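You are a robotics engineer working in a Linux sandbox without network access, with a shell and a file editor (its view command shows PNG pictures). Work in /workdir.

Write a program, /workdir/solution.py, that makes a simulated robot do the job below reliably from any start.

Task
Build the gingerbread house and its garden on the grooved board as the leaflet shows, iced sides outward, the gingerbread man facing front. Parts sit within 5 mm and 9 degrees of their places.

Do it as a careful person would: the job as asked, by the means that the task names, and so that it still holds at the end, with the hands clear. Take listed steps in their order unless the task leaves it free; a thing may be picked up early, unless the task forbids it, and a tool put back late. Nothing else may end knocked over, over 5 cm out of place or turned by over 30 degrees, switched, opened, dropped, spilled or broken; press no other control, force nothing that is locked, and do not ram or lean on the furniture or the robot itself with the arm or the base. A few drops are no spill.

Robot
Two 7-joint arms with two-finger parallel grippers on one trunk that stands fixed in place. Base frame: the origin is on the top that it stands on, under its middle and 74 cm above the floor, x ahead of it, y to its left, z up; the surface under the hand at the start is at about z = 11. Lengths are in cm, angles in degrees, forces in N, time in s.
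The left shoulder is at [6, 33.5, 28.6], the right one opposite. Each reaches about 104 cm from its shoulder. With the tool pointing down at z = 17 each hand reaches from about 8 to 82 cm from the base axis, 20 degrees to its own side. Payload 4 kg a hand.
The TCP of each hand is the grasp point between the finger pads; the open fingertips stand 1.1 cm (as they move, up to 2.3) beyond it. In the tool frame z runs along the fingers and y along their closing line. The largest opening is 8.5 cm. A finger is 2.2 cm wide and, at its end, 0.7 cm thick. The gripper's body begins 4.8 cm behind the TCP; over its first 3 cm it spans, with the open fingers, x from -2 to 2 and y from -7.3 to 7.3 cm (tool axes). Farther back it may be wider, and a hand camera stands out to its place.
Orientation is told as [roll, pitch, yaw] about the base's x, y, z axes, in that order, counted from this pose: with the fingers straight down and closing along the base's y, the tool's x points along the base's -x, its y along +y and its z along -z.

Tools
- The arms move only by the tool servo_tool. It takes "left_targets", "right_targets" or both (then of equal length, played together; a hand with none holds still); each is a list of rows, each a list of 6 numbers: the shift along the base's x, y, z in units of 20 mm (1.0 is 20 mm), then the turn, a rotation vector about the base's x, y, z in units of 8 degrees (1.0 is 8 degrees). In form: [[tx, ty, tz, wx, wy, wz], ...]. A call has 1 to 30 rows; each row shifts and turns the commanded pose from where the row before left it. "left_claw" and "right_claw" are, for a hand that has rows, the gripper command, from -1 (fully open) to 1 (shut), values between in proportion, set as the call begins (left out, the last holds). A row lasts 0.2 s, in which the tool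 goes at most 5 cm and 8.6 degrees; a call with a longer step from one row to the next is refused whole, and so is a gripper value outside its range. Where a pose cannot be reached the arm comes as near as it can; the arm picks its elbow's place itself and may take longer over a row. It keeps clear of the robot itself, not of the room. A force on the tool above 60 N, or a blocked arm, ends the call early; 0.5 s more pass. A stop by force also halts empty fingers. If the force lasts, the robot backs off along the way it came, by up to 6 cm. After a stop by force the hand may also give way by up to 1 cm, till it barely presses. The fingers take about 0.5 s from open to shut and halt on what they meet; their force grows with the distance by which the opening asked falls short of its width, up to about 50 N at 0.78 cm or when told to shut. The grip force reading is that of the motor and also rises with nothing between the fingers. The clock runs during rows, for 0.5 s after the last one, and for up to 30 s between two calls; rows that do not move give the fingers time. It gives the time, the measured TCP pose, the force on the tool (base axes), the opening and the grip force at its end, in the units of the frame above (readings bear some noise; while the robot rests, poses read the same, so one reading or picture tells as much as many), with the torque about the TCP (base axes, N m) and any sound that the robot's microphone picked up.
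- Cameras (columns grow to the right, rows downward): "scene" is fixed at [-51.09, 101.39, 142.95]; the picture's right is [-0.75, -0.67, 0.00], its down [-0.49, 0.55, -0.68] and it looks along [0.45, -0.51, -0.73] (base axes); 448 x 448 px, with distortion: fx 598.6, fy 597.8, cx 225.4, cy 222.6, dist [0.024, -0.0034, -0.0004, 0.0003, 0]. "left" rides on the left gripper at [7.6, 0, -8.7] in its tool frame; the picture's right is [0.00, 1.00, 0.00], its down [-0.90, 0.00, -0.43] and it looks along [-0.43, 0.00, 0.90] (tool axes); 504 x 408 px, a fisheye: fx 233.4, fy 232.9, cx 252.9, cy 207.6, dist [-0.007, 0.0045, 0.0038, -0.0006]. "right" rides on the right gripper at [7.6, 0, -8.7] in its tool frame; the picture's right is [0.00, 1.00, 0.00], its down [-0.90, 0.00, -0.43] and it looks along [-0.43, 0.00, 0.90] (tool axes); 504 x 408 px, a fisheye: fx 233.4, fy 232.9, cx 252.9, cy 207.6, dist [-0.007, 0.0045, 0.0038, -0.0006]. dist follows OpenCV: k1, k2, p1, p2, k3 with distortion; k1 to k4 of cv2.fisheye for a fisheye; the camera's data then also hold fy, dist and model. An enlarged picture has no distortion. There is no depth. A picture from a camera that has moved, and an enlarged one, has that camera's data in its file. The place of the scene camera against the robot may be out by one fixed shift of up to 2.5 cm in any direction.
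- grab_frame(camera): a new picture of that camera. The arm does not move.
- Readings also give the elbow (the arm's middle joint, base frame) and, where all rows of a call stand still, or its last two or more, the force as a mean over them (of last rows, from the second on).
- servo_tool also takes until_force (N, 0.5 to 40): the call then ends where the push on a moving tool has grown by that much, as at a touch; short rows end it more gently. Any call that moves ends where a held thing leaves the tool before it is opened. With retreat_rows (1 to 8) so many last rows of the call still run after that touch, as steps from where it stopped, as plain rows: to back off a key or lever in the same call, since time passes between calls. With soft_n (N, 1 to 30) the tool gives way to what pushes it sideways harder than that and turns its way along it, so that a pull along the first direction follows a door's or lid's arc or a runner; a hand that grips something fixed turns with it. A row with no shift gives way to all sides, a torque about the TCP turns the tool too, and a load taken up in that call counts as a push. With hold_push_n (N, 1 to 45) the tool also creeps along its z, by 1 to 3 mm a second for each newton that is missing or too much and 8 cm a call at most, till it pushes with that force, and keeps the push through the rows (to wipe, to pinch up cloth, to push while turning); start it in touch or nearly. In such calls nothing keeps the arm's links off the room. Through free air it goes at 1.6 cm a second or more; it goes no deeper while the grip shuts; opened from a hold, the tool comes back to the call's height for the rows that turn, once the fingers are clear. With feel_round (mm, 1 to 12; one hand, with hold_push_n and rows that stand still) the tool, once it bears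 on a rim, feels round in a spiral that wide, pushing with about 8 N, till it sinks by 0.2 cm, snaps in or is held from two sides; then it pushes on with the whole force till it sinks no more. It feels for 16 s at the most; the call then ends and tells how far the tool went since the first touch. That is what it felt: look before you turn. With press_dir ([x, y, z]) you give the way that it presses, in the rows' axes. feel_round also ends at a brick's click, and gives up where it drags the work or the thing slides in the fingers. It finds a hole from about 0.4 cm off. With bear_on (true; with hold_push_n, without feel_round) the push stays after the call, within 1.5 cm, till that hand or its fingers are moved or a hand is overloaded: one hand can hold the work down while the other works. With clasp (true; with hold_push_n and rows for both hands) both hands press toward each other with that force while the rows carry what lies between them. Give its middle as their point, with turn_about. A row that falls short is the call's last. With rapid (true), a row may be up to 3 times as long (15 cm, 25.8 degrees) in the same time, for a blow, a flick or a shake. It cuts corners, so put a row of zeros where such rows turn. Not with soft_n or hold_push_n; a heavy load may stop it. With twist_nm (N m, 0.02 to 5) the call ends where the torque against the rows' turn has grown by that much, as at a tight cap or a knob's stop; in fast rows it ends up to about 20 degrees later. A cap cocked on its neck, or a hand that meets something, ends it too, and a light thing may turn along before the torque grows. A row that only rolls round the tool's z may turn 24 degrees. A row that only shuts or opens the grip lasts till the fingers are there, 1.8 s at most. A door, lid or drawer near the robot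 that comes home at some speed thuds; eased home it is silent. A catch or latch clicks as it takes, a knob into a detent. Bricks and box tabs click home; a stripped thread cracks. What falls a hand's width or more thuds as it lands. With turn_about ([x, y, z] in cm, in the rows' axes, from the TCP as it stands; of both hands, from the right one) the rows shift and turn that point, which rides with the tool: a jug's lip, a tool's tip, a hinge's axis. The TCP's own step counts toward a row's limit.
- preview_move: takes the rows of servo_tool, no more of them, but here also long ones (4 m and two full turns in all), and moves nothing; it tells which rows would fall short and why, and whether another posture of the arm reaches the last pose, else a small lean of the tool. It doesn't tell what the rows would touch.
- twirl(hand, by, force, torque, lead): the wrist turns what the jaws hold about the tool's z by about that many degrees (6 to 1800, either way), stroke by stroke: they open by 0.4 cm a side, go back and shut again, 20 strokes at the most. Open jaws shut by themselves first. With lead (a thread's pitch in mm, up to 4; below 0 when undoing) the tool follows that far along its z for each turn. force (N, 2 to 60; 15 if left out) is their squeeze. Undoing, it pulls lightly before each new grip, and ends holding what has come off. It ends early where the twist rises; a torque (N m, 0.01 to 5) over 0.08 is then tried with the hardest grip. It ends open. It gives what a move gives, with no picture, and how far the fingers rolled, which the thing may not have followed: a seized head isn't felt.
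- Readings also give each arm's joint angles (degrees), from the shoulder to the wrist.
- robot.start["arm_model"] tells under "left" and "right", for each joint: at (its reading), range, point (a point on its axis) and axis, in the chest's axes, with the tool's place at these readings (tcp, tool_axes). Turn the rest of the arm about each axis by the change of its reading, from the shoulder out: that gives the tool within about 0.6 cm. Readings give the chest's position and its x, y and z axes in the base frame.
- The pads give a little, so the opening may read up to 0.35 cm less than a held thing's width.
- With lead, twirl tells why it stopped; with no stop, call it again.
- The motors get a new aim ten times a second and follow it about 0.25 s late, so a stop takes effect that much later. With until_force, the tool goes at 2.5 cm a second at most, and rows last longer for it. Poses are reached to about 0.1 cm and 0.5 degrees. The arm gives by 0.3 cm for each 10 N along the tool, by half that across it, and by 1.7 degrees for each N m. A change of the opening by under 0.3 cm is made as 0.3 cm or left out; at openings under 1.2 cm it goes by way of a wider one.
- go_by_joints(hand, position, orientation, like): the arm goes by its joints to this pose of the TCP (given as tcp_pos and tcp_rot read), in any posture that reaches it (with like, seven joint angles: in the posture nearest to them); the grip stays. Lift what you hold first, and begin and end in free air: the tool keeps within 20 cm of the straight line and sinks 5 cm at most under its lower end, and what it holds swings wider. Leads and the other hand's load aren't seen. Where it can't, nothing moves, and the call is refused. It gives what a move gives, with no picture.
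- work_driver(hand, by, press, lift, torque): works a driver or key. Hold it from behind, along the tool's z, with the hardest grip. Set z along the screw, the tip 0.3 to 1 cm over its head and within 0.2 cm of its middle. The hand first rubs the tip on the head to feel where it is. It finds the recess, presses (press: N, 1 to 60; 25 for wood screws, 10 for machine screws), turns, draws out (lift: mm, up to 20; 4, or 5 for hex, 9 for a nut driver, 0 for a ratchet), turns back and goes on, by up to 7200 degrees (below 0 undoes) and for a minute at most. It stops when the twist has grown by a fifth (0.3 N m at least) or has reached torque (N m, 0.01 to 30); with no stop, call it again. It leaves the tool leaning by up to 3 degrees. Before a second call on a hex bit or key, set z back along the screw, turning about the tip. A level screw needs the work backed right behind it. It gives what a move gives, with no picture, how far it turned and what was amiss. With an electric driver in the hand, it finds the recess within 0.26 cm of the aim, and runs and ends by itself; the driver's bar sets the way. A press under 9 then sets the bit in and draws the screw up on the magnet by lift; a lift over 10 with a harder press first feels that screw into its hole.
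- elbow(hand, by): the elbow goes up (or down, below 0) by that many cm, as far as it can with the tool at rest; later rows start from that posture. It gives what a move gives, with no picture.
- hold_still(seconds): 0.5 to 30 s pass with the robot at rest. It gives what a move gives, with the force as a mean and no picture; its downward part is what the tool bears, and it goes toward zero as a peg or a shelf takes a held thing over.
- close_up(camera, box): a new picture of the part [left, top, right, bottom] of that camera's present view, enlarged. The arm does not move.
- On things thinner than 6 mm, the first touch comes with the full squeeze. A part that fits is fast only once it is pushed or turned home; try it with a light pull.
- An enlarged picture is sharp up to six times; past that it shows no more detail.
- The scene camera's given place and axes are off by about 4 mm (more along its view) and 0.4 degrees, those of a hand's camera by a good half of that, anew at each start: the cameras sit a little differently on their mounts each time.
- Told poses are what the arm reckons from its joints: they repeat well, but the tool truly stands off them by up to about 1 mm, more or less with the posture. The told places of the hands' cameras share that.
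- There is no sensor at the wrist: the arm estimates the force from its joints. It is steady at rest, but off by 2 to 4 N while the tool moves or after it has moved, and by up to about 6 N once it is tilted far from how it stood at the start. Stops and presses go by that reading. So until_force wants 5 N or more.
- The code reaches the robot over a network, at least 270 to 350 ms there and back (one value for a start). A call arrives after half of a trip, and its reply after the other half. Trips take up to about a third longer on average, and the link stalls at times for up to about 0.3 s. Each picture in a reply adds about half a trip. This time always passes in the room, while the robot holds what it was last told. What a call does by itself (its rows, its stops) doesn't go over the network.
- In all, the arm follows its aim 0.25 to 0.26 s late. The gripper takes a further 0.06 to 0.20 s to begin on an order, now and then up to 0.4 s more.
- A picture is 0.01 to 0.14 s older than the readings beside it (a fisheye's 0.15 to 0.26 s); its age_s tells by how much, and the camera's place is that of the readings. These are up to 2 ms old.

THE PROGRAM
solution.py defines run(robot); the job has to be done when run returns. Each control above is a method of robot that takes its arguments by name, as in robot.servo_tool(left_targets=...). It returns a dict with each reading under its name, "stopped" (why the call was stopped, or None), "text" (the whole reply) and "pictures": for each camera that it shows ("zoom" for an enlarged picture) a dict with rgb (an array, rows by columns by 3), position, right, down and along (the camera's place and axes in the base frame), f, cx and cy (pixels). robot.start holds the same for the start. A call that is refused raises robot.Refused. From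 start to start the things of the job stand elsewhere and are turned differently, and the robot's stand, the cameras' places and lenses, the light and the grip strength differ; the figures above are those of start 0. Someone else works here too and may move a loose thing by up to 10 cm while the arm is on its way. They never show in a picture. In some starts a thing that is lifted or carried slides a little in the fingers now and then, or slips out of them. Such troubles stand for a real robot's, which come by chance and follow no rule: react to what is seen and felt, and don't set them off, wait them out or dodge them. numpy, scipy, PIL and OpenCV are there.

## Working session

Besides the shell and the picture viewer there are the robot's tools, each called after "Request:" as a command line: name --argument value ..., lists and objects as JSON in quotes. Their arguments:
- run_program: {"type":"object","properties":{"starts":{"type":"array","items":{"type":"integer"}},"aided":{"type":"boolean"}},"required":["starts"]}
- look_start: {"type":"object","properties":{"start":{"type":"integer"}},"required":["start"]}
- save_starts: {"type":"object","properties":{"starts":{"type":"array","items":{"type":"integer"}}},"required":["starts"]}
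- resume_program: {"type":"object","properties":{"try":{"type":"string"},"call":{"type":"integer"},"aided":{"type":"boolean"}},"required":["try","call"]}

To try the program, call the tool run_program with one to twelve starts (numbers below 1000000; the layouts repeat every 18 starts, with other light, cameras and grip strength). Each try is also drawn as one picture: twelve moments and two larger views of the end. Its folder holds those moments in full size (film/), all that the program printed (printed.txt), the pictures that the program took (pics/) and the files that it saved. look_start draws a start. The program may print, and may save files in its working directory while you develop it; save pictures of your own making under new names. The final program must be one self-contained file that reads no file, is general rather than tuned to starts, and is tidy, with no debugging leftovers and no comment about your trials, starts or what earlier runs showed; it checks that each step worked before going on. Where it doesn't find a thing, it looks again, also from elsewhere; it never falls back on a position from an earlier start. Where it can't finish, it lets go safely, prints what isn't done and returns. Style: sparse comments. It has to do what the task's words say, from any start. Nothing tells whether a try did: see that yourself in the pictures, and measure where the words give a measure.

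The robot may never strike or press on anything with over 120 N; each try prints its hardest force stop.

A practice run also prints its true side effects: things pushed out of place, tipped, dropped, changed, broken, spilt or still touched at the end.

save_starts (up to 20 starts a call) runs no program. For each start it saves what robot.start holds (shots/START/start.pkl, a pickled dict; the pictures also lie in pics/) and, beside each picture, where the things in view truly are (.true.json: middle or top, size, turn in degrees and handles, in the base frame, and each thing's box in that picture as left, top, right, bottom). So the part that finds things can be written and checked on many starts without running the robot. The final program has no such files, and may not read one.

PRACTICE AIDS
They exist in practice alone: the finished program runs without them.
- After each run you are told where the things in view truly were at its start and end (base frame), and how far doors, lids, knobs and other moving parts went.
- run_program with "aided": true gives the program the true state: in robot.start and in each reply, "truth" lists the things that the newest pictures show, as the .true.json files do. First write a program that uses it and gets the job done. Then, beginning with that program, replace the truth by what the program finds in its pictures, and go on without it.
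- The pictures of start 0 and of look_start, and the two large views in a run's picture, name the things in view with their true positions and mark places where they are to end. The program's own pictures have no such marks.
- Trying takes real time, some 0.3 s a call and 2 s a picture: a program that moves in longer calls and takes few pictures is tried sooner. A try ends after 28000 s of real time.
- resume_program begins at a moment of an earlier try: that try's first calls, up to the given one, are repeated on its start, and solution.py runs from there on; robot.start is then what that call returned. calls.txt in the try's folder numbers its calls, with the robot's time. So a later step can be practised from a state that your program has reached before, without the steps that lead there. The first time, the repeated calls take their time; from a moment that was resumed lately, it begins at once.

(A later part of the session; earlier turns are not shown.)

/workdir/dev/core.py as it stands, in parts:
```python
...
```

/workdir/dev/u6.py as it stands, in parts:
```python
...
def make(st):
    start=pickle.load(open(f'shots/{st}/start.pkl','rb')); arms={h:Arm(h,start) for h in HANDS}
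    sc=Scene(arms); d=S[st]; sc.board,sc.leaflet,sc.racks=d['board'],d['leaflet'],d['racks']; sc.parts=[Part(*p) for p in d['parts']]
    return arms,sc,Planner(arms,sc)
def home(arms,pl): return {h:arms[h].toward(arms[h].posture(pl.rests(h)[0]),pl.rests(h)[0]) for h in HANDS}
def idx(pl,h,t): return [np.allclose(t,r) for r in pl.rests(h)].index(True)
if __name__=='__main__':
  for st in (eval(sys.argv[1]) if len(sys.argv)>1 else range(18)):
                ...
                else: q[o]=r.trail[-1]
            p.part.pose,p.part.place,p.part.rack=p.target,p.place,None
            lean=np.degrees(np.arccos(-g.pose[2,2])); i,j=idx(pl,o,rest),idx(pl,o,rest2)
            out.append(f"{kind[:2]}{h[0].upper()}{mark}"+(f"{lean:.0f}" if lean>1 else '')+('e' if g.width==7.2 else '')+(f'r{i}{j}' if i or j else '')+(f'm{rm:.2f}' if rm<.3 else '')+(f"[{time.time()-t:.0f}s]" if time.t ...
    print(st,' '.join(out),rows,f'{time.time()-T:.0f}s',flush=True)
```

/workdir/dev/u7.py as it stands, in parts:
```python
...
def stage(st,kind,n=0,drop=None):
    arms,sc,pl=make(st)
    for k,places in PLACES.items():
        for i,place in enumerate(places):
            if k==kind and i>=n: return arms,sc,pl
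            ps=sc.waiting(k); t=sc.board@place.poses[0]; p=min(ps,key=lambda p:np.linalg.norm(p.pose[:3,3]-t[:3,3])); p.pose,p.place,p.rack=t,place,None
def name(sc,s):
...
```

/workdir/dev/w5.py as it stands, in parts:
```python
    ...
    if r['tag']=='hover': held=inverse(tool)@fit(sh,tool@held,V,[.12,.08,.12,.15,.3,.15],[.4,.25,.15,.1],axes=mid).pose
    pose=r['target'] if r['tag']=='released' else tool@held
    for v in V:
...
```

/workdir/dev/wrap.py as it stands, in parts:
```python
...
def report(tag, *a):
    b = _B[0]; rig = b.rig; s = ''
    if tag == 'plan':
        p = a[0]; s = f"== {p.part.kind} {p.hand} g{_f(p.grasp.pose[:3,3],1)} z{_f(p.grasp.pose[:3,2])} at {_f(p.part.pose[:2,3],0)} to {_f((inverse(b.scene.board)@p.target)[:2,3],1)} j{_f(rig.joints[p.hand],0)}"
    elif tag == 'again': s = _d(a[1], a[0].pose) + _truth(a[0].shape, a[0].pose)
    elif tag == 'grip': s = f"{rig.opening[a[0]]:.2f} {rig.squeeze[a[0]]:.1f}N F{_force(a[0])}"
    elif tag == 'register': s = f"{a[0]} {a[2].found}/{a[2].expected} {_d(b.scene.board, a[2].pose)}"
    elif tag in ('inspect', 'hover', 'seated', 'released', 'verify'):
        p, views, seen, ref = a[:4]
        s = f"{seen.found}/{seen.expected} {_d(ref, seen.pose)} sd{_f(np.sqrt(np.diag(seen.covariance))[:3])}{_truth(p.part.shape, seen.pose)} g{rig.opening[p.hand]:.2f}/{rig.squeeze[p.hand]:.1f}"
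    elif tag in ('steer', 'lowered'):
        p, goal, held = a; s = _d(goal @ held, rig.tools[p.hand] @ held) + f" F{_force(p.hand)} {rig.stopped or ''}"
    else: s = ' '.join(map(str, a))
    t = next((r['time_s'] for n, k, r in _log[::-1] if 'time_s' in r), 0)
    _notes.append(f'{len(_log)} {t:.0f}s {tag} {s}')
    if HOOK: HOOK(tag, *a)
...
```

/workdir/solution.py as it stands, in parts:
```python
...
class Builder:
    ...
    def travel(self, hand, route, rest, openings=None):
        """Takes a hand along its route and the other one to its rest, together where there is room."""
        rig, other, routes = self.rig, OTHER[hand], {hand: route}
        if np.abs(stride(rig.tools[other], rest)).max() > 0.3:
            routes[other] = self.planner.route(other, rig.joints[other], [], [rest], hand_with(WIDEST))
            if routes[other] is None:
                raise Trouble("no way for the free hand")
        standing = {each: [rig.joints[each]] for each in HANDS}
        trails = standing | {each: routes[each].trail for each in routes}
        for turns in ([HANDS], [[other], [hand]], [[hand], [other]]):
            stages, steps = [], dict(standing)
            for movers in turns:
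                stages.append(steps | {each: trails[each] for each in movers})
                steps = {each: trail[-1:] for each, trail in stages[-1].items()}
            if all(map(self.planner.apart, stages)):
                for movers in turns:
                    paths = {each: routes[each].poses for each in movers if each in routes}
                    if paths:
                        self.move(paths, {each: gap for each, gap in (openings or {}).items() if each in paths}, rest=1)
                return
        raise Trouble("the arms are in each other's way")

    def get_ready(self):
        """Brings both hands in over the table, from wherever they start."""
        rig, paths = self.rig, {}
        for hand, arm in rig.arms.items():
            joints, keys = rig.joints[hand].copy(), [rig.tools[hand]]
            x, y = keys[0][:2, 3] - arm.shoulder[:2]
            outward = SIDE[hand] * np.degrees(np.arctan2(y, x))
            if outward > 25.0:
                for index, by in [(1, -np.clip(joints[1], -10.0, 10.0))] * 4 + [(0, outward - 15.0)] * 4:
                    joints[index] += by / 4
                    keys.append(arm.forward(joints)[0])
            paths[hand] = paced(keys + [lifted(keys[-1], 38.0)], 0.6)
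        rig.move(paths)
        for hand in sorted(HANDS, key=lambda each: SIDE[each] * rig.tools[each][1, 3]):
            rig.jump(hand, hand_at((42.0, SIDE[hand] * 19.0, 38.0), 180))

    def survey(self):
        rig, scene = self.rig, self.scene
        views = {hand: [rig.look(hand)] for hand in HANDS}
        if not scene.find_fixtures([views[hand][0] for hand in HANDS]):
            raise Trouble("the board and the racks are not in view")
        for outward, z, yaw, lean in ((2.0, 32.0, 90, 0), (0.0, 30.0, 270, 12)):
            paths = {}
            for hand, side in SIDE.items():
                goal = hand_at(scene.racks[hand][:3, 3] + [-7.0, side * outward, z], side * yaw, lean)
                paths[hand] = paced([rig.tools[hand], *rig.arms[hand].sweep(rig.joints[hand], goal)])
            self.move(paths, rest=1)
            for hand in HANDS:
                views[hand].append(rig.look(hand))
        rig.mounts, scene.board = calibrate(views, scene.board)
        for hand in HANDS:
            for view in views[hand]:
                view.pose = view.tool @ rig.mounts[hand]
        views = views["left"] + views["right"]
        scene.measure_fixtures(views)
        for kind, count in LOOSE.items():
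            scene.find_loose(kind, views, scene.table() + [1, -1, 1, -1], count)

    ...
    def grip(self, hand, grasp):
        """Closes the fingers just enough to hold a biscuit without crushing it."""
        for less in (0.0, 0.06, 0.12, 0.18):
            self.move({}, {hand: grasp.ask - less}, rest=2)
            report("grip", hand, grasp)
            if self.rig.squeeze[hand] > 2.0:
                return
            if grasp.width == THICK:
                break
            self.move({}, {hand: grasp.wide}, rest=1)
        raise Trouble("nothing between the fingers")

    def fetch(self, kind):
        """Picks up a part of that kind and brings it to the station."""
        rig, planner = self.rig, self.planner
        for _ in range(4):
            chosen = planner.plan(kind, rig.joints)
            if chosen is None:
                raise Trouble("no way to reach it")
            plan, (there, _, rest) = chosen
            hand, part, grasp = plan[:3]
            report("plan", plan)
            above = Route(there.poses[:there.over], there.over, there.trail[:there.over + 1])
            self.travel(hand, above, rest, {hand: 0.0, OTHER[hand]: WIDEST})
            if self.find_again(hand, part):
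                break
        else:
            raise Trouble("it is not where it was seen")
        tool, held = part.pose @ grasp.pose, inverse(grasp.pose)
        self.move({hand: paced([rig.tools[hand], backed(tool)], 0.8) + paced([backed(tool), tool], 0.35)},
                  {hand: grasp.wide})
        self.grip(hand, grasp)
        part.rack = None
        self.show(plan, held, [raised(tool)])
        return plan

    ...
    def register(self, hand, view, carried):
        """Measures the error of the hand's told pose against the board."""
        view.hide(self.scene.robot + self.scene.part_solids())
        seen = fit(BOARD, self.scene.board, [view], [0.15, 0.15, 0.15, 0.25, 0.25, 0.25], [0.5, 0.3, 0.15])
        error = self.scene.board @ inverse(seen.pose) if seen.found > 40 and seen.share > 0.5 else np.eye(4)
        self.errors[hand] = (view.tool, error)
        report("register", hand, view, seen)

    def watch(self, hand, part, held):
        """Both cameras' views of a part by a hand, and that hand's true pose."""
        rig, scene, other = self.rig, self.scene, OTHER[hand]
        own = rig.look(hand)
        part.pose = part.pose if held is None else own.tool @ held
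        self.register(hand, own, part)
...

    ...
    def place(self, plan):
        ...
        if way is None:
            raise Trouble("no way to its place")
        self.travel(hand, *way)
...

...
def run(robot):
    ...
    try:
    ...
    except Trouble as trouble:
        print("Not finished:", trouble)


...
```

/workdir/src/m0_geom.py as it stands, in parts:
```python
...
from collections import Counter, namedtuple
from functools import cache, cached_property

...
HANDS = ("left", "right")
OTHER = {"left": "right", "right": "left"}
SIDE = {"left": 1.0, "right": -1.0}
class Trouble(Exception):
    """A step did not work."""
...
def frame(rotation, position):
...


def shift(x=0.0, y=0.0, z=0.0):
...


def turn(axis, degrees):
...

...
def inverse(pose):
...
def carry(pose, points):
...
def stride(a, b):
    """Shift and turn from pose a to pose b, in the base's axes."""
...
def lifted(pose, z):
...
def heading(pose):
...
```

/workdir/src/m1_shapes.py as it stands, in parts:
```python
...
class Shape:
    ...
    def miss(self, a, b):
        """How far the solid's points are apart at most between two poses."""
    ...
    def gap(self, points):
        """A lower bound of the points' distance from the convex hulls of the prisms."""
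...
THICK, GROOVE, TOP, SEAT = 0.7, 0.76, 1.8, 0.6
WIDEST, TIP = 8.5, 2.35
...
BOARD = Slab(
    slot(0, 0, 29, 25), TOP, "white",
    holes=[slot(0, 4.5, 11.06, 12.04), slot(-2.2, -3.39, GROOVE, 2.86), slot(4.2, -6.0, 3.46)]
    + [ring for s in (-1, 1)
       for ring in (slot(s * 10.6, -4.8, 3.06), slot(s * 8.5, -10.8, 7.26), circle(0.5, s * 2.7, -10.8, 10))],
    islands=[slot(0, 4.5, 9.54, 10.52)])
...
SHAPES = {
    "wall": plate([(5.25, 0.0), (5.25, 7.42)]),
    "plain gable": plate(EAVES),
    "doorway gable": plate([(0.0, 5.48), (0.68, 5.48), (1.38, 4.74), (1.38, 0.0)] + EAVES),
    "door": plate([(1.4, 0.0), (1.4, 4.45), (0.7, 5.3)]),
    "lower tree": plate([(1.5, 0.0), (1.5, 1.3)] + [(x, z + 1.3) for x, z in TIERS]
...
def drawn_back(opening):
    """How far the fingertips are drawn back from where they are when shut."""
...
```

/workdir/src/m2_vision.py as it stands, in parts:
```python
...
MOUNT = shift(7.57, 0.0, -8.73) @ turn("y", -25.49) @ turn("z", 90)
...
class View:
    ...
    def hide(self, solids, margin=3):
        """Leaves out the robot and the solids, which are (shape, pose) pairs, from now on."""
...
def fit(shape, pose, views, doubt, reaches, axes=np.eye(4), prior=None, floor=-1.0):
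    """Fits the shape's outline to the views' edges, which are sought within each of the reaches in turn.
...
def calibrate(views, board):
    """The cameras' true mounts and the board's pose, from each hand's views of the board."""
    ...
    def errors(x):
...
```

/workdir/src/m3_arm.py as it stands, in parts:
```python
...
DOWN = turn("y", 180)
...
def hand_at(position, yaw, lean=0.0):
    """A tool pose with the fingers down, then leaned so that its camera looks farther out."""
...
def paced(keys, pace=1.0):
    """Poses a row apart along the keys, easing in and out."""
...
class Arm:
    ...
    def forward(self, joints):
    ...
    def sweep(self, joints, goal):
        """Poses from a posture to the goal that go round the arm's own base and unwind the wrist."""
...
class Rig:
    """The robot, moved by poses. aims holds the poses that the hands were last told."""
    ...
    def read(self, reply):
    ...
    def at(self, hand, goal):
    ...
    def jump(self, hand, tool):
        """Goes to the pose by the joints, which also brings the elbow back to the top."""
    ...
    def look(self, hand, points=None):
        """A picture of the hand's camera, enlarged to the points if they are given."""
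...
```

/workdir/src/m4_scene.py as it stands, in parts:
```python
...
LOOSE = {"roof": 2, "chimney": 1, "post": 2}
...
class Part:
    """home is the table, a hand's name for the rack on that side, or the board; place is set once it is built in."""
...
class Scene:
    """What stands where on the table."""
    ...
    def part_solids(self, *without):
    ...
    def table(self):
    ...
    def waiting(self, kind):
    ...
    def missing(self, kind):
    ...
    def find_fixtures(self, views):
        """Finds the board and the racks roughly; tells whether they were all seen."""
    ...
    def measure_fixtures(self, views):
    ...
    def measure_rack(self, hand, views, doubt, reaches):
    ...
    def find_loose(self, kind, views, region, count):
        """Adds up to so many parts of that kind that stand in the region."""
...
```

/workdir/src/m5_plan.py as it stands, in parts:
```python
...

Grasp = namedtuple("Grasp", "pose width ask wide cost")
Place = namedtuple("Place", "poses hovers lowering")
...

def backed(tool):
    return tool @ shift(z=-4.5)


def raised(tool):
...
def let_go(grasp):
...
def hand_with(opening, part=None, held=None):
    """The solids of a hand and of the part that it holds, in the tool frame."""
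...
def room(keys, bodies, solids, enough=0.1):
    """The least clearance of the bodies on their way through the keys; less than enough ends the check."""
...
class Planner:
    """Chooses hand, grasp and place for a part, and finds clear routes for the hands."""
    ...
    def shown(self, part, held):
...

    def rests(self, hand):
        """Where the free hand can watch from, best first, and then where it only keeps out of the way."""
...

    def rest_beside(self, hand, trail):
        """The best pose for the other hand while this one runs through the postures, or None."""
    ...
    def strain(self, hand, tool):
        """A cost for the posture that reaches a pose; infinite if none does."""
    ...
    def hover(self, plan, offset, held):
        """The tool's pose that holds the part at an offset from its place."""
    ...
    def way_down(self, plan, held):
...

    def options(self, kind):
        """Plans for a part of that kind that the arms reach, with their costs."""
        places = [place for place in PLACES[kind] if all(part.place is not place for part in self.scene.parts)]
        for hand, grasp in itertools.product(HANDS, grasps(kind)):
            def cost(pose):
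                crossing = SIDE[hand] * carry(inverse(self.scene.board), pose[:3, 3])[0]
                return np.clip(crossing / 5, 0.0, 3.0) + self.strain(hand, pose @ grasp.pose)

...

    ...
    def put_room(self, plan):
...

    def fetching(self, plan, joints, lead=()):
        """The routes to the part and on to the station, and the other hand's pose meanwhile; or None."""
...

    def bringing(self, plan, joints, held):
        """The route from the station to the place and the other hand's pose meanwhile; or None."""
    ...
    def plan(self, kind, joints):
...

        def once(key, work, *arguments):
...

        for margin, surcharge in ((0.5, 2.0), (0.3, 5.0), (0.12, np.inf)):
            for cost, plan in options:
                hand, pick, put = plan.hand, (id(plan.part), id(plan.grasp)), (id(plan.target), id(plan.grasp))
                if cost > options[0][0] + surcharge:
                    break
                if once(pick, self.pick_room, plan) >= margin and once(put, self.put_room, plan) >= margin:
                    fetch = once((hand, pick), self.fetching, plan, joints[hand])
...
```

```bash
cd /workdir; python3 - <<'E'
def sub(path, old, new, count=1):
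    s=open(path).read(); assert old in s, (path, old[:60]); open(path,'w').write(s.replace(old,new,count))
s=open('src/m5_plan.py').read(); a=s.index('Grasp = namedtuple'); b=s.index('def backed(')
s=s[:a]+'''Grasp = namedtuple("Grasp", "pose width ask wide play cost")
Place = namedtuple("Place", "poses hovers probes lowering")
Route = namedtuple("Route", "poses over trail")
Plan = namedtuple("Plan", "hand part grasp place target")

FACE_GRIPS = {
    "wall": [(0.0, 6.4, 0.0), (1.2, 6.4, 1.0), (3.0, 6.4, 3.0)],
    "plain gable": [(0.0, 10.7, 0.0)],
    "doorway gable": [(0.0, 10.7, 0.0)],
    "door": [(0.0, 4.0, 0.0), (0.0, 4.5, 0.3), (0.4, 4.6, 0.8)],
    "lower tree": [(0.0, 6.6, 0.0), (0.0, 7.1, 0.3)],
    "upper tree": [(0.0, 8.15, 0.0)],
    "fence": [(0.0, 3.1, 0.0), (0.0, 3.5, 0.3), (1.44, 3.4, 1.0), (2.6, 3.4, 2.0)],
}


@cache
def grasps(kind):
    """Ways to hold a part: the tool's pose in the part's frame, the openings, and how the part can shift."""
    found = []

    def add(x, z, beyond, yaws, leans, width, pinch, tilts, cost=0.0):
        play = np.array([0.4, 0.08, 0.4, tilts[0], 4.0, tilts[1]])
        for yaw, lean in itertools.product(yaws, {sign * lean for lean in leans for sign in (-1, 1)}):
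            pose = hand_at((x, 0.0, z), yaw, lean) @ shift(z=beyond + drawn_back(width) - TIP)
            found.append(Grasp(pose, width, width - pinch, min(width + 1.3, WIDEST), play, cost + (lean / 22) ** 2))

    for offset, z, cost in FACE_GRIPS.get(kind, []):
        for x in {-offset, offset}:
            add(x, z, 1.35, (0, 180), (0, 8, 15, 22, 30, 45, 60), THICK, 0.08, (0.15, 0.15), cost)
    if kind == "fence":
        add(0.0, 2.9, 0.7, (90, 270), (0, 15, 30, 45), 7.2, 0.1, (0.5, 1.0), 6.0)
    elif kind == "man":
        add(0.0, 6.1, 0.6, (90, 270), (0, 15, 30), 2.0, 0.1, (1.5, 0.5))
    elif kind == "post":
        add(0.0, 5.1, 0.85, range(0, 360, 30), (0, 15, 30, 45), 1.68, 0.13, (3.0, 3.0))
    elif kind == "chimney":
        add(0.0, 3.9, 1.1, (0, 180), (0, 15, 30, 45), 2.8, 0.09, (1.5, 0.5))
        add(0.0, 3.9, 1.1, (90, 270), (0, 15, 30, 45), 4.0, 0.09, (1.5, 0.5), 0.5)
    elif kind == "roof":
        for yaw, (lean, beyond) in itertools.product(range(0, 360, 15), ((0, 0.58), (12, 0.45), (20, 0.33), (27, 0.24))):
            add(0.0, 1.55, beyond, [yaw], [lean], 2.12, 0.16, (2.0, 3.0), abs(np.cos(np.radians(yaw))))
    return found


def groove(u, v, yaws, ahead=0.0):
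    """A place that a part is lowered into from a hover. Offsets from it are in the board's axes.

    The first probe ends in free air and the others just past a rim that could stop the part.
    """
    rim = TOP - SEAT
    return Place([shift(u, v, SEAT) @ turn("z", yaw) for yaw in yaws], [(0.0, -ahead, rim + 0.65)],
                 [(0.0, -ahead, rim + 0.25), (0.0, -ahead, rim - 0.4)], [(0.0, -ahead, 0.1)])


def wall_groove(side):
    """A wall goes in clear of the back gable and then slides up to it."""
    place = groove(side * 5.15, 4.5, [side * 90], 0.35)
    return place._replace(lowering=place.lowering + [(0.0, 0.1, 0.1)])


def front_groove():
    """The front gable comes down ahead of the walls, so that it does not land on them."""
    place = groove(0.0, -1.14, [0])
    return place._replace(hovers=groove(0.0, 0.0, [], 0.35).hovers + place.hovers)


def crossing(side):
    poses = [shift(side * 10.6, -4.8, SEAT + 1.3) @ turn("z", yaw) for yaw in (-90, 90)]
    return Place(poses, [(0.0, 0.0, 7.0)], [(0.0, 0.0, z) for z in (3.9, 3.15, 2.4)], [(0.0, 0.0, 0.15)])


def slope(side):
    pose = shift(side * 3.49, 4.5, SEAT + 9.62) @ turn("y", side * 39.85)
    up, out = -side * pose[:3, 0], pose[:3, 2]
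    return Place([pose, pose @ turn("z", 180)], [0.5 * up + 1.2 * out], [], [0.45 * up + 0.05 * out, 0.05 * up])


PLACES = {
    "plain gable": [groove(0.0, 10.14, [180])],
    "wall": [wall_groove(-1), wall_groove(1)],
    "doorway gable": [front_groove()],
    "door": [groove(-2.2, -3.39, [-90, 90])],
    "roof": [slope(-1), slope(1)],
    "chimney": [Place([shift(0.0, 7.5, SEAT + 12.0) @ turn("z", yaw) for yaw in (0, 180)],
                      [(0.0, 0.0, 1.05)], [], [(0.0, 0.0, 0.1)])],
    "lower tree": [groove(side * 10.6, -4.8, [0, 180]) for side in (-1, 1)],
    "upper tree": [crossing(-1), crossing(1)],
    "man": [groove(4.2, -6.0, [0])],
    "fence": [groove(side * 8.5, -10.8, [0, 180]) for side in (-1, 1)],
    "post": [groove(side * 2.7, -10.8, range(0, 360, 30)) for side in (-1, 1)],
}


'''+s[b:]
open('src/m5_plan.py','w').write(s)
sub('src/m5_plan.py','''        places = [place for place in PLACES[kind] if all(part.place is not place for part in self.scene.parts)]
        for hand''','''        places = self.vacancies(kind)
        for hand''')
sub('src/m5_plan.py','''    def options(self, kind):''','''    def vacancies(self, kind):
        return [place for place in PLACES[kind] if all(part.place is not place for part in self.scene.parts)]

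    def options(self, kind):''')
sub('src/m5_plan.py','''                crossing = SIDE[hand] * carry(inverse(self.scene.board), pose[:3, 3])[0]
                return np.clip(crossing / 5, 0.0, 3.0)''','''                across = SIDE[hand] * carry(inverse(self.scene.board), pose[:3, 3])[0]
                return np.clip(across / 5, 0.0, 3.0)''')
sub('src/m5_plan.py','''    def fetching(self''','''    def in_sight(self, plan):
        """Whether the hand's camera has a free view of the part at its place."""
        eye = (plan.target @ plan.grasp.pose @ MOUNT)[:3, 3]
        ray = np.linspace(eye, carry(plan.target, plan.part.shape.middle), 50)[:-8]
        return all(shape.gap(carry(inverse(pose), ray)) > 0.0 for shape, pose in self.scene.part_solids(plan.part))

    def fetching(self''')
sub('src/m5_plan.py','''        for margin, surcharge in ((0.5, 2.0), (0.3, 5.0), (0.12, np.inf)):
            for cost, plan in options:
                hand, pick, put = plan.hand, (id(plan.part), id(plan.grasp)), (id(plan.target), id(plan.grasp))
                if cost > options[0][0] + surcharge:
                    break
''','''        for margin, surcharge in ((0.5, 2.5), (0.3, 5.0), (0.12, 9.0), (0.12, np.inf)):
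            for cost, plan in options:
                hand, pick, put = plan.hand, (id(plan.part), id(plan.grasp)), (id(plan.target), id(plan.grasp))
                if cost > options[0][0] + surcharge:
                    break
                if surcharge < np.inf and not once(put, self.in_sight, plan):
                    continue
''')
sub('dev/u6.py','sc.parts=[Part(*p) for p in d[\'parts\']]','sc.parts=[Part(k,p,h or \'table\') for k,p,h in d[\'parts\']]')
sub('dev/u6.py','p.part.pose,p.part.place,p.part.rack=p.target,p.place,None','p.part.pose,p.part.place,p.part.home=p.target,p.place,\'board\'')
sub('dev/u6.py','''+(f"(j3={q[h][2]:.0f})" if abs(q[h][2])>50 else '')''','''+(f"x{(g.pose@shift(z=1))[0,3]:.1f}" if abs((g.pose@shift(z=1))[0,3])>.3 and g.width==THICK else '')+('' if pl.in_sight(p) else 'B')''')
sub('dev/u7.py','p.pose,p.place,p.rack=t,place,None','p.pose,p.place,p.home=t,place,\'board\'')
E
cat > src/m6_job.py <<'E'


# ---------------------------------------------------------------- the job

def report(*words):
    pass


class Builder:
    """plan is that of the part in the fingers, if there is one, and held is that part's pose in the tool frame."""

    def __init__(self, robot):
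        self.rig = Rig(robot)
        self.scene = Scene(self.rig.arms)
        self.planner = Planner(self.rig.arms, self.scene)
        self.errors = {}
        self.plan = self.held = self.origin = None

    # ---- moving

    def move(self, hand, keys, pace, opening=None, **options):
        rig = self.rig
        rig.move({hand: paced([rig.aims[hand], *keys], pace)}, {} if opening is None else {hand: opening}, **options)
        self.check(hand, keys[-1])

    def check(self, hand, goal):
        if self.rig.stopped or not self.rig.at(hand, goal):
            raise Trouble(self.rig.stopped or "the hand fell short")

    def travel(self, hand, route, rest, openings=None):
        """Takes a hand along its route and the other one to its rest, together where there is room."""
        rig, other, routes = self.rig, OTHER[hand], {hand: route}
        if not rig.at(other, rest):
            routes[other] = self.planner.route(other, rig.joints[other], [], [rest], hand_with(WIDEST))
            if routes[other] is None:
                raise Trouble("no way for the free hand")
        standing = {each: [rig.joints[each]] for each in HANDS}
        trails = standing | {each: routes[each].trail for each in routes}
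        for turns in ([HANDS], [[other], [hand]], [[hand], [other]]):
            stages, steps = [], dict(standing)
            for movers in turns:
                stages.append(steps | {each: trails[each] for each in movers})
                steps = {each: trail[-1:] for each, trail in stages[-1].items()}
            if all(map(self.planner.apart, stages)):
                break
        else:
            raise Trouble("the arms are in each other's way")
        for movers in turns:
            paths = {each: routes[each].poses for each in movers if each in routes and routes[each].poses}
            if paths:
                rig.move(paths, {each: gap for each, gap in (openings or {}).items() if each in paths}, rest=1)
                self.check(hand, paths[hand][-1] if hand in paths else rig.tools[hand])

    def go(self, hand, goals, bodies, without=None, openings=None):
        route = self.planner.route(hand, self.rig.joints[hand], [], goals, bodies, without)
        rest = self.planner.rest_beside(hand, route.trail) if route else None
        if rest is None:
            raise Trouble("no clear way")
        self.travel(hand, route, rest, openings)

    def get_ready(self):
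        """Brings both hands in over the table, from wherever they start."""
        rig, paths = self.rig, {}
        for hand, arm in rig.arms.items():
            joints, keys = rig.joints[hand].copy(), [rig.tools[hand]]
            x, y = keys[0][:2, 3] - arm.shoulder[:2]
            outward = SIDE[hand] * np.degrees(np.arctan2(y, x))
            if outward > 25.0:
                for index, by in [(1, -np.clip(joints[1], -10.0, 10.0))] * 4 + [(0, outward - 15.0)] * 4:
                    joints[index] += by / 4
                    keys.append(arm.forward(joints)[0])
            paths[hand] = paced(keys + [lifted(keys[-1], 38.0)], 0.6)
        rig.move(paths)
        for hand in sorted(HANDS, key=lambda each: SIDE[each] * rig.tools[each][1, 3]):
            rig.jump(hand, hand_at((42.0, SIDE[hand] * 19.0, 38.0), 180))

    # ---- looking

    def survey(self):
        rig, scene = self.rig, self.scene
        views = {hand: [rig.look(hand)] for hand in HANDS}
        if not scene.find_fixtures([views[hand][0] for hand in HANDS]):
            raise Trouble("the board and the racks are not in view")
        for index in range(2):
            rig.move({hand: paced([rig.aims[hand], *arm.sweep(rig.joints[hand], self.planner.lookouts(hand)[index])])
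                      for hand, arm in rig.arms.items()}, rest=1)
            for hand in HANDS:
                views[hand].append(rig.look(hand))
        rig.mounts, scene.board = calibrate(views, scene.board)
        for hand in HANDS:
            for view in views[hand]:
                view.pose = view.tool @ rig.mounts[hand]
        views = views["left"] + views["right"]
        scene.measure_fixtures(views)
        for kind, count in LOOSE.items():
            scene.find_loose(kind, views, scene.table() + [1, -1, 1, -1], count)

    def look_for(self, kind):
        """Searches the table from one lookout after another for the missing parts of that kind."""
        scene, views = self.scene, []
        lookouts = zip(*([(hand, tool) for tool in self.planner.lookouts(hand)] for hand in HANDS))
        for hand, tool in itertools.chain(*lookouts):
            with suppress(Trouble):
                self.go(hand, [tool], hand_with(WIDEST), openings={hand: WIDEST})
            views += [self.rig.look(each) for each in HANDS]
            scene.find_loose(kind, views, scene.table() + [1, -1, 1, -1], scene.missing(kind))
            report("look_for", kind, scene.missing(kind))
            if not scene.missing(kind):
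                return

    def register(self, hand, view):
        """Measures the error of the hand's told pose against the board."""
        view.hide(self.scene.robot + self.scene.part_solids())
        seen = fit(BOARD, self.scene.board, [view], [0.15, 0.15, 0.15, 0.25, 0.25, 0.25], [0.5, 0.3, 0.15])
        error = self.scene.board @ inverse(seen.pose) if seen.found > 40 and seen.share > 0.5 else np.eye(4)
        self.errors[hand] = (view.tool, error)
        report("register", hand, view, seen)

    def watch(self, hand, part):
        """Both cameras' views of a part by a hand, and that hand's true pose."""
        rig, scene, other = self.rig, self.scene, OTHER[hand]
        own = rig.look(hand)
        if self.plan:
            part.pose = own.tool @ self.held
        self.register(hand, own)
        if other not in self.errors or not rig.at(other, self.errors[other][0]):
            self.register(other, rig.look(other, carry(scene.board, BOARD.corners)))
        margin = np.concatenate([1.2 * np.eye(3), -1.2 * np.eye(3)])
        side = rig.look(other, (carry(part.pose, part.shape.corners)[:, None] + margin).reshape(-1, 3))
        for each, view in ((hand, own), (other, side)):
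            view.pose = self.errors[each][1] @ view.pose
            view.hide(scene.part_solids(part))
        return [own, side], self.errors[hand][1] @ own.tool

    # ---- picking

    def fetch(self, kind):
        """Picks up a part of that kind."""
        rig, scene = self.rig, self.scene
        if not scene.waiting(kind):
            self.look_for(kind)
        chosen = self.planner.plan(kind, rig.joints)
        if chosen is None:
            raise Trouble("no way to reach it" if scene.waiting(kind) else "it is nowhere to be seen")
        plan, (there, _, rest) = chosen
        hand, part, grasp = plan[:3]
        planned = part.pose
        report("plan", plan)
        above = Route(there.poses[:there.over], there.over, there.trail[:there.over + 1])
        self.travel(hand, above, rest, {hand: 0.0, OTHER[hand]: WIDEST})
        scene.find_again(part, rig.look(hand), near=False)
        report("again", part, planned)
        if part.shape.miss(part.pose, planned) > 1.0:
            raise Trouble("it has been moved")
        self.move(hand, [backed(part.pose @ grasp.pose)], 0.8, grasp.wide, rest=1)
        before = part.pose
        if not scene.find_again(part, rig.look(hand), near=True):
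            scene.parts.remove(part)
            raise Trouble("it is gone")
        report("near", part, before)
        if part.shape.miss(part.pose, planned) > 1.2:
            raise Trouble("it has been moved")
        tool = part.pose @ grasp.pose
        try:
            self.move(hand, [backed(tool), tool], 0.3)
            self.grip(hand, grasp)
        except Trouble:
            self.withdraw(hand, grasp.wide)
            raise
        self.plan, self.held, self.origin = plan, inverse(grasp.pose), part.pose
        self.move(hand, [raised(tool)], 0.25)

    def grip(self, hand, grasp):
        """Closes the fingers just enough to hold a biscuit without crushing it."""
        rig = self.rig
        for less in (0.0, 0.02, 0.05, 0.09):
            rig.move({}, {hand: grasp.ask - less}, rest=2)
            report("grip", hand, grasp)
            if rig.stopped or rig.opening[hand] > grasp.width + 0.15:
                rig.move({hand: []}, rest=3)
                report("grip", hand, grasp)
            if rig.squeeze[hand] > 1.6:
                return
            rig.move({}, {hand: grasp.wide}, rest=1)
        raise Trouble("nothing between the fingers")

    def withdraw(self, hand, opening):
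        rig = self.rig
        rig.move({}, {hand: opening}, rest=2)
        rig.move({hand: paced([rig.aims[hand], backed(rig.aims[hand])], 0.3)})

    def show(self):
        """Brings the part before the other hand's camera and measures how it lies in the fingers."""
        rig, planner = self.rig, self.planner
        hand, part, grasp = self.plan[:3]
        self.go(hand, [planner.shown(part, self.held)], hand_with(grasp.width, part, self.held), part)
        standing = [rig.joints[hand]]
        self.travel(hand, Route([], 0, standing), planner.rest_beside(hand, standing))
        views, tool = self.watch(hand, part)
        prior, fits = tool @ inverse(grasp.pose), []
        for swing in (0, -12, 12, -25, 25):
            fits.append(fit(part.shape, tool @ turn("y", swing) @ self.held, views, grasp.play * [1, 1, 1, 1, 3, 1],
                            [0.9, 0.6, 0.35, 0.2, 0.12], grasp.pose, prior))
            if fits[-1].share > 0.7:
                break
        seen = max(fits, key=lambda each: each.found)
        report("inspect", self.plan, views, seen, prior)
        if seen.share < 0.35:
            raise Trouble("it is not seen in the fingers")
        self.held = inverse(tool) @ seen.pose

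    # ---- placing

    def steer(self, offsets, pace):
        """Takes the part through offsets from its place, by the last measure of the hand's error."""
        hand = self.plan.hand
        keys = [inverse(self.errors[hand][1]) @ self.planner.hover(self.plan, offset, self.held) for offset in offsets]
        self.rig.move({hand: paced([self.rig.aims[hand], *keys], pace)})
        report("steer", self.plan, keys[-1], self.held)
        self.check(hand, keys[-1])

    def as_held(self, sighting, floor=-1.0):
        """The part's fit in a sighting, free to have shifted in the fingers."""
        (views, tool), grasp = sighting, self.plan.grasp
        return fit(self.plan.part.shape, tool @ self.held, views, grasp.play, [0.6, 0.35, 0.2, 0.12], grasp.pose,
                   floor=floor)

    def take_aim(self):
        """Measures the hovering part against the board."""
        hand, part, grasp = self.plan[:3]
        views, tool = sighting = self.watch(hand, part)
        seen = fit(part.shape, tool @ self.held, views, np.minimum(grasp.play, [0.12, 0.08, 0.12, 0.5, 0.3, 0.5]),
                   [0.4, 0.25, 0.15, 0.1], frame(grasp.pose[:3, :3], part.shape.middle))
        loose = self.as_held(sighting)
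        report("hover", self.plan, views, seen, tool @ self.held, loose)
        if max(loose.found, 0.3 * seen.expected) > 1.3 * seen.found + 8:
            raise Trouble("it has shifted in the fingers")
        self.held = inverse(tool) @ seen.pose
        return sighting

    def insert(self):
        """Lowers the part by steps, and feels and looks whether a rim has stopped it."""
        rig, (hand, part, grasp, place, _) = self.rig, self.plan
        sighting = self.take_aim()
        for offset in place.hovers[1:]:
            self.steer([offset], 0.1)
            sighting = self.take_aim()
        self.steer(place.hovers[-1:] + place.probes[:1], 0.15)
        free, before = rig.force[hand][2], inverse(sighting[1]) @ self.as_held(sighting, 0.8).pose
        for offset in place.probes[1:]:
            self.steer([offset], 0.05)
            sighting = self.watch(hand, part)
            seen = self.as_held(sighting, 0.8)
            slide = inverse(before) @ inverse(sighting[1]) @ seen.pose
            rise = (carry(slide, part.shape.marks) - part.shape.marks)[:, 2].max()
            report("probe", self.plan, sighting[0], seen, sighting[1] @ before, rise, rig.force[hand][2] - free)
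            if rise > 0.2 or rig.force[hand][2] - free > 2.5:
                raise Trouble("it does not go in")
        bodies, solids = hand_with(let_go(grasp)), self.scene.solids(part)
        for short in np.outer([0.0, 0.2, 0.4, 0.6], [0.0, 0.0, 1.0]):
            if room([self.planner.hover(self.plan, place.lowering[-1] + short, self.held)], bodies, solids) > 0.1:
                break
        self.steer(place.lowering + short, 0.08)

    def place(self):
        rig, planner, plan = self.rig, self.planner, self.plan
        hand, part = plan[:2]
        self.show()
        way = planner.bringing(plan, rig.joints[hand], self.held)
        if way is None:
            raise Trouble("no way to its place")
        self.travel(hand, *way)
        try:
            self.insert()
        except Trouble:
            top = planner.way_down(plan, self.held)[0][2, 3]
            rig.move({hand: paced([rig.aims[hand], lifted(rig.aims[hand], top)], 0.2)})
            raise
        self.withdraw(hand, let_go(plan.grasp))
        self.plan, part.pose, part.home = None, plan.target, "board"
        self.confirm(plan)

    def confirm(self, plan):
        """Checks that the part has stayed at its place; if not, it waits there to be taken again."""
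        part = plan.part
        views, _ = self.watch(plan.hand, part)
        seen = self.scene.find_on_board(part, views)
        report("released", plan, views, seen, plan.target)
        middle = shift(*part.shape.middle)
        step = stride(plan.target @ middle, seen.pose @ middle)
        if seen.share < 0.3 and seen.expected > 20:
            self.scene.parts.remove(part)
            raise Trouble("it has fallen")
        if np.linalg.norm(step[:3]) > 0.55 or np.degrees(np.linalg.norm(step[3:])) > 8.0:
            part.pose = seen.pose
            raise Trouble("it does not sit at its place")
        part.place = plan.place

    # ---- the whole

    def recover(self):
        """Takes stock after a setback."""
        if self.plan and self.rig.squeeze[self.plan.hand] < 0.8:
            self.plan.part.pose, self.plan = self.origin, None

    def build(self):
        for kind in PLACES:
            setbacks = 0
            while self.planner.vacancies(kind):
                try:
                    if self.plan is None:
                        self.fetch(kind)
                    self.place()
                except Trouble as trouble:
                    report("trouble", trouble)
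                    setbacks += 1
                    self.recover()
                    if setbacks > 8:
                        raise Trouble(f"{kind}: {trouble}") from trouble


def run(robot):
    builder = Builder(robot)
    try:
        builder.get_ready()
        builder.survey()
        builder.build()
    except Trouble as trouble:
        print("Not finished:", trouble)
E
python3 - <<'E'
def sub(path, old, new, count=1):
    s=open(path).read(); assert old in s, (path, old[:60]); open(path,'w').write(s.replace(old,new,count))
sub('/workdir/src/m0_geom.py','from functools import','from contextlib import suppress\nfrom functools import')
sub('/workdir/src/m5_plan.py','''    def rests(self, hand):''','''    def lookouts(self, hand):
        """Poses from which the hand's camera overlooks its side of the table."""
        side, rack = SIDE[hand], self.scene.racks[hand][:3, 3]
        return [hand_at(rack + [-7.0, side * 2.0, 32.0], side * 90), hand_at(rack + [-7.0, 0.0, 30.0], side * 270, 12),
                hand_at((42.0, side * 19.0, 38.0), 180), hand_at((40.0, side * 40.0, 32.0), 180 + side * 30, 15),
                hand_at((28.0, side * 12.0, 32.0), side * 40, 15)]

    def rests(self, hand):''')
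s=open('/workdir/src/m4_scene.py').read()
s+='''
    def find_on_board(self, part, views):
        """The fit of a part that has been let go on the board, where its foot is hidden."""
        floor = TOP + 0.2 - part.pose[2, 3] if part.pose[2, 3] < TOP else -1.0
        return fit(part.shape, part.pose, views, [0.3, 0.3, 0.3, 3.0, 3.0, 3.0], [0.8, 0.5, 0.3, 0.15],
                   shift(*part.shape.middle), floor=floor)

    def find_again(self, part, view, near):
        """Measures a part's pose anew from above it or from near by; tells whether it was seen."""
        if part.home == "table":
            self.parts.remove(part)
            found = self.find_loose(part.kind, [view], np.repeat(part.pose[:2, 3], 2) + [-12, 12, -12, 12], 1)
            if found:
                self.parts.remove(found[0])
                part.pose = min((found[0].pose @ turn("z", yaw) for yaw in (0, 180)),
                                key=lambda pose: part.shape.miss(pose, part.pose))
            self.parts.append(part)
            return bool(found)
        if part.home in HANDS and not near:
            self.measure_rack(part.home, [view], [0.3, 0.3, 0.03, 0.1, 0.1, 1.0], [0.5, 0.3, 0.2])
            return True
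        view.hide(self.part_solids(part))
        seen = self.find_on_board(part, [view]) if part.home == "board" else fit(
            part.shape, part.pose, [view], [0.15, 0.2, 0.03, 0.3, 0.1, 0.4], [0.45, 0.3, 0.15], floor=1.4)
        report("sighted", part, view, seen)
        if seen.share > 0.4:
            part.pose = seen.pose
        return seen.share > 0.2 or seen.expected < 15
'''
open('/workdir/src/m4_scene.py','w').write(s)
E
(python3 dev/u6.py "[0,1,2,3,4,5,6]" > /tmp/pa.txt & python3 dev/u6.py "[8,9,10,11,12,13,15,16,17]" > /tmp/pb.txt; wait); sort -n /tmp/pa.txt /tmp/pb.txt
```

```text
0 plR waR waLx-3.0 doL doL8x0.4 roR roL12 chR loR8 loL8 upR8 upL maR feL22 feR22x1.4 poL15r01 poL30r03 1052 14s
1 plR8 waR waLx-3.0 doL doLx0.4 roL12 roR27 chR15 loR loL15 upR upL8 maR feR15 feL?30r01x-2.6 poR poL?15r01 1037 11s
2 plR waR waLx-3.0 doLr01 doL8x0.4 roL12 roR12 chR loR loL15 upR8 upL8 maR feR15 feL22 poR poL30r01 1030 11s
3 plR waR waLx-3.0 doL doL8x0.4 roL roR27 chR loR loL8 upL8 upR maR feR15 feL22 poR poL15r01 1052 11s
4 plR waR waLx-3.0 doL doLx0.4 roL roR12 chR loR loL15 upR upL8 maR feR15 feL30r01 poR poL30r01 1052 11s
5 plR waR waLx-3.0 doL doL8x0.4 roL12 roR27 chR loR loL15 upR upL8 maR feR15 feL22 poL15r01 poR15r01 1083 11s
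6 plR waR8 wall:FAIL doL8r01 doL15x0.4 roR12 roL27 chR45 loL???15 loL???r42[10s] upL???8r40 upL???60r01m0.26[9s] maL???r41 feL???15r40 feRJ15r40[27s] poR poL 1084 62s
8 plR waR waLx-3.0 doL doL8x0.4 roL12 roR20 chR loR loL8 upR upL8 maR feR15 feL22 poR15r01 poL30r01 1051 12s
9 plR waR waLx-3.0 doL doL8x0.4 roL27 roR27 chR loR loL8 upL8 upR maR feR15 feL22 poR poL15r01 1037 11s
10 plR waR waLx-3.0 doL doL8x0.4 roL12 roR20 chR15 loR8 loL8 upL8r40 upR8r50 maR feR15r40 feL8r40x-1.4 poL poR15r01 1084 12s
11 plR waR waLx-3.0 doL doL8x0.4 roL12 roR20 chR30 loR loL8 upR8 upL8 maR feR15 feL15 poR poL 1049 11s
12 plR waR waLx-3.0 doL doL8x0.4 roL12 roR27 chR loL8 loR8 upR8 upL maR feL22 feR30r01x1.4 poR poL 1085 12s
13 plR waR8 waLx-3.0 doLr01 doL8x0.4 roRr03 roL27r04 chR loL8 loR15 upL8 upL8r51 maR feL30r01 feL15r41 poL poR15r01 1093 13s
15 plR waR waLx-3.0 doL doLx0.4 roR12 roL27 chR loR loL15 upR8 upL8 maR feR15 feL22 poR poL15r01 983 11s
16 plR waR waLx-3.0 doL doL8x0.4 roR12 roL27 chR loL loR8 upL8 upR8 maL15r31 feL22 feR15 poL poR15r01 972 11s
17 plR waR8 waLx-3.0 doLr01 doL8x0.4 roL roR chLr10 loR8 loL8 upR8 upL8 maR feL30r01 feR30r01x1.4 poL poR15r01 1131 14s
```

```bash
cd /workdir; cat > dev/u7.py <<'E'
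# why does planning fail: u7.py start kind side(l/r/any: which waiting part) 
from u6 import *
def stage(st,kind):
    arms,sc,pl=make(st)
    for k,places in PLACES.items():
        if k==kind: return arms,sc,pl
        for place in places:
            t=sc.board@place.poses[0]; p=min(sc.waiting(k),key=lambda p:np.linalg.norm(p.pose[:3,3]-t[:3,3])); p.pose,p.place,p.home=t,place,'board'
def name(s):
    for n,v in list(globals().items()):
        if v is s and n.isupper(): return n
    return next((k for k,v in SHAPES.items() if v is s),'?')
def worst(keys,bodies,solids): return min((room(keys,bodies,[s],-9),name(s[0])) for s in solids)
def gname(g):
    p=g.pose@shift(z=1); return f"x{p[0,3]:.1f},{p[2,3]:.1f} y{heading(g.pose@DOWN):.0f} l{np.degrees(np.arctan2(-g.pose[2,0],-g.pose[2,2])):.0f}"
if __name__=='__main__':
    st,kind,which=int(sys.argv[1]),sys.argv[2],int(sys.argv[3]); lim=float(sys.argv[4]) if len(sys.argv)>4 else 0; N=int(sys.argv[5]) if len(sys.argv)>5 else 14
    arms,sc,pl=stage(st,kind); q=home(arms,pl); part=sc.waiting(kind)[which]
    opts=sorted(pl.options(kind),key=lambda o:o[0]); print(kind,part.pose[:2,3],'board',sc.board[:2,3])
    for hand in HANDS:
        rows=[]
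        for g in sorted(grasps(kind),key=lambda g:g.cost):
            tool=part.pose@g.pose
            if pl.strain(hand,tool)==np.inf: continue
            pr=min(worst([tool,backed(tool)],hand_with(g.wide),sc.solids(part)),worst([tool,raised(tool)],hand_with(g.width),sc.solids(part)))
            if pr[0]<lim: continue
            ps=[p for _,p in opts if p.part is part and p.grasp is g and p.hand==hand]
            pu=[pl.put_room(p) for p in ps]; ok=''
            if pr[0]>.12:
                f=pl.fetching(Plan(hand,part,g,None,None),q[hand])
                ok='fX' if not f else ' '.join((('L' if carry(inverse(sc.board),p.target[:3,3])[0]<0 else 'R')+('ok' if pl.bringing(p,f[1].trail[-1],inverse(g.pose)) else 'bX')) for p,u in list(zip(ps,pu))[:4] if u>.12)
            rows.append(f"[{gname(g)} {pr[0]:.1f}{pr[1][:3] if pr[0]<.5 else ''} p{max(pu,default=-9):.1f} {ok}]")
            if len(rows)>=N: break
        print(' ',hand,' '.join(rows))
E
python3 dev/u7.py 0 wall 0 -1; python3 dev/u7.py 6 wall 0 -1
```

```text
wall [38.484 31.546] board [37.939  1.628]
  left [x0.0,6.4 y0 l0 -0.4doo p2.0 ] [x-0.0,6.4 y180 l0 -0.4doo p2.0 ] [x0.0,6.4 y0 l8 -0.2doo p2.0 ] [x-0.0,6.4 y0 l-8 -0.7doo p2.0 ] [x-0.0,6.4 y180 l8 -0.7doo p2.0 ] [x0.0,6.4 y180 l-8 -0.2doo p2.0 ] [x0.0,6.4 y0 l15 -0.0doo p2.0 ] [x-0.0,6.4 y0 l-15 -0.9doo p2.0 ] [x-0.0,6.4 y180 l15 -0.9doo p2.0 ] [x0.0,6.4 y180 l-15 -0.1doo p2.0 ] [x0.0,6.4 y0 l22 0.0doo p2.0 ] [x0.0,6.4 y180 l-22 0.0doo p2.0 ] [x1.2,6.4 y0 l0 -0.6doo p2.0 ] [x1.2,6.4 y180 l0 -0.6doo p2.0 ]
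  right [x-0.0,6.4 y0 l-8 -0.7doo p2.0 ] [x-0.0,6.4 y180 l8 -0.7doo p2.0 ] [x-0.0,6.4 y0 l-15 -0.9doo p2.0 ] [x-0.0,6.4 y180 l15 -0.9doo p2.0 ] [x1.2,6.4 y0 l0 -0.6doo p2.0 ] [x1.2,6.4 y180 l0 -0.6doo p2.0 ] [x1.2,6.4 y0 l-8 -1.0doo p2.0 ] [x1.2,6.4 y180 l8 -1.0doo p2.0 ] [x-1.2,6.4 y0 l-8 -0.3doo p2.0 ] [x-1.2,6.4 y180 l8 -0.3doo p2.0 ] [x-1.2,6.4 y0 l-15 -0.6doo p2.0 ] [x-1.2,6.4 y180 l15 -0.6doo p2.0 ] [x-1.2,6.4 y0 l-22 -0.9doo p1.9 ] [x-1.2,6.4 y180 l22 -0.9doo p1.9 ]
wall [28.722 31.768] board [25.13  -0.497]
  left [x-0.0,6.4 y0 l-15 -0.9doo p2.0 ] [x-0.0,6.4 y180 l15 -0.9doo p2.0 ] [x0.0,6.4 y0 l22 0.0doo p2.0 ] [x0.0,6.4 y180 l-22 0.0doo p2.0 ] [x0.0,6.4 y0 l30 0.2doo p2.0 Rok] [x0.0,6.4 y180 l-30 0.1doo p2.0 Rok] [x-1.2,6.4 y0 l-22 -0.9doo p1.9 ] [x-1.2,6.4 y0 l22 0.3doo p2.0 Rok] [x-1.2,6.4 y180 l-22 0.3doo p2.0 Rok] [x-1.2,6.4 y180 l22 -0.9doo p1.9 ] [x1.2,6.4 y0 l30 -0.1doo p1.7 ] [x1.2,6.4 y180 l-30 -0.1doo p1.7 ] [x-1.2,6.4 y0 l30 0.5 p2.0 Rok] [x-1.2,6.4 y180 l-30 0.5 p2.0 Rok]
  right [x0.0,6.4 y0 l0 -0.4doo p2.0 ] [x-0.0,6.4 y180 l0 -0.4doo p2.0 ] [x-0.0,6.4 y0 l-8 -0.7doo p2.0 ] [x-0.0,6.4 y180 l8 -0.7doo p2.0 ] [x-0.0,6.4 y0 l-15 -0.9doo p2.0 ] [x-0.0,6.4 y180 l15 -0.9doo p2.0 ] [x1.2,6.4 y0 l0 -0.6doo p2.0 ] [x1.2,6.4 y180 l0 -0.6doo p2.0 ] [x-1.2,6.4 y0 l0 -0.2doo p2.0 ] [x-1.2,6.4 y180 l0 -0.2doo p2.0 ] [x1.2,6.4 y0 l-8 -1.0doo p2.0 ] [x1.2,6.4 y180 l8 -1.0doo p2.0 ] [x-1.2,6.4 y0 l-8 -0.3doo p2.0 ] [x-1.2,6.4 y180 l8 -0.3doo p2.0 ]
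```

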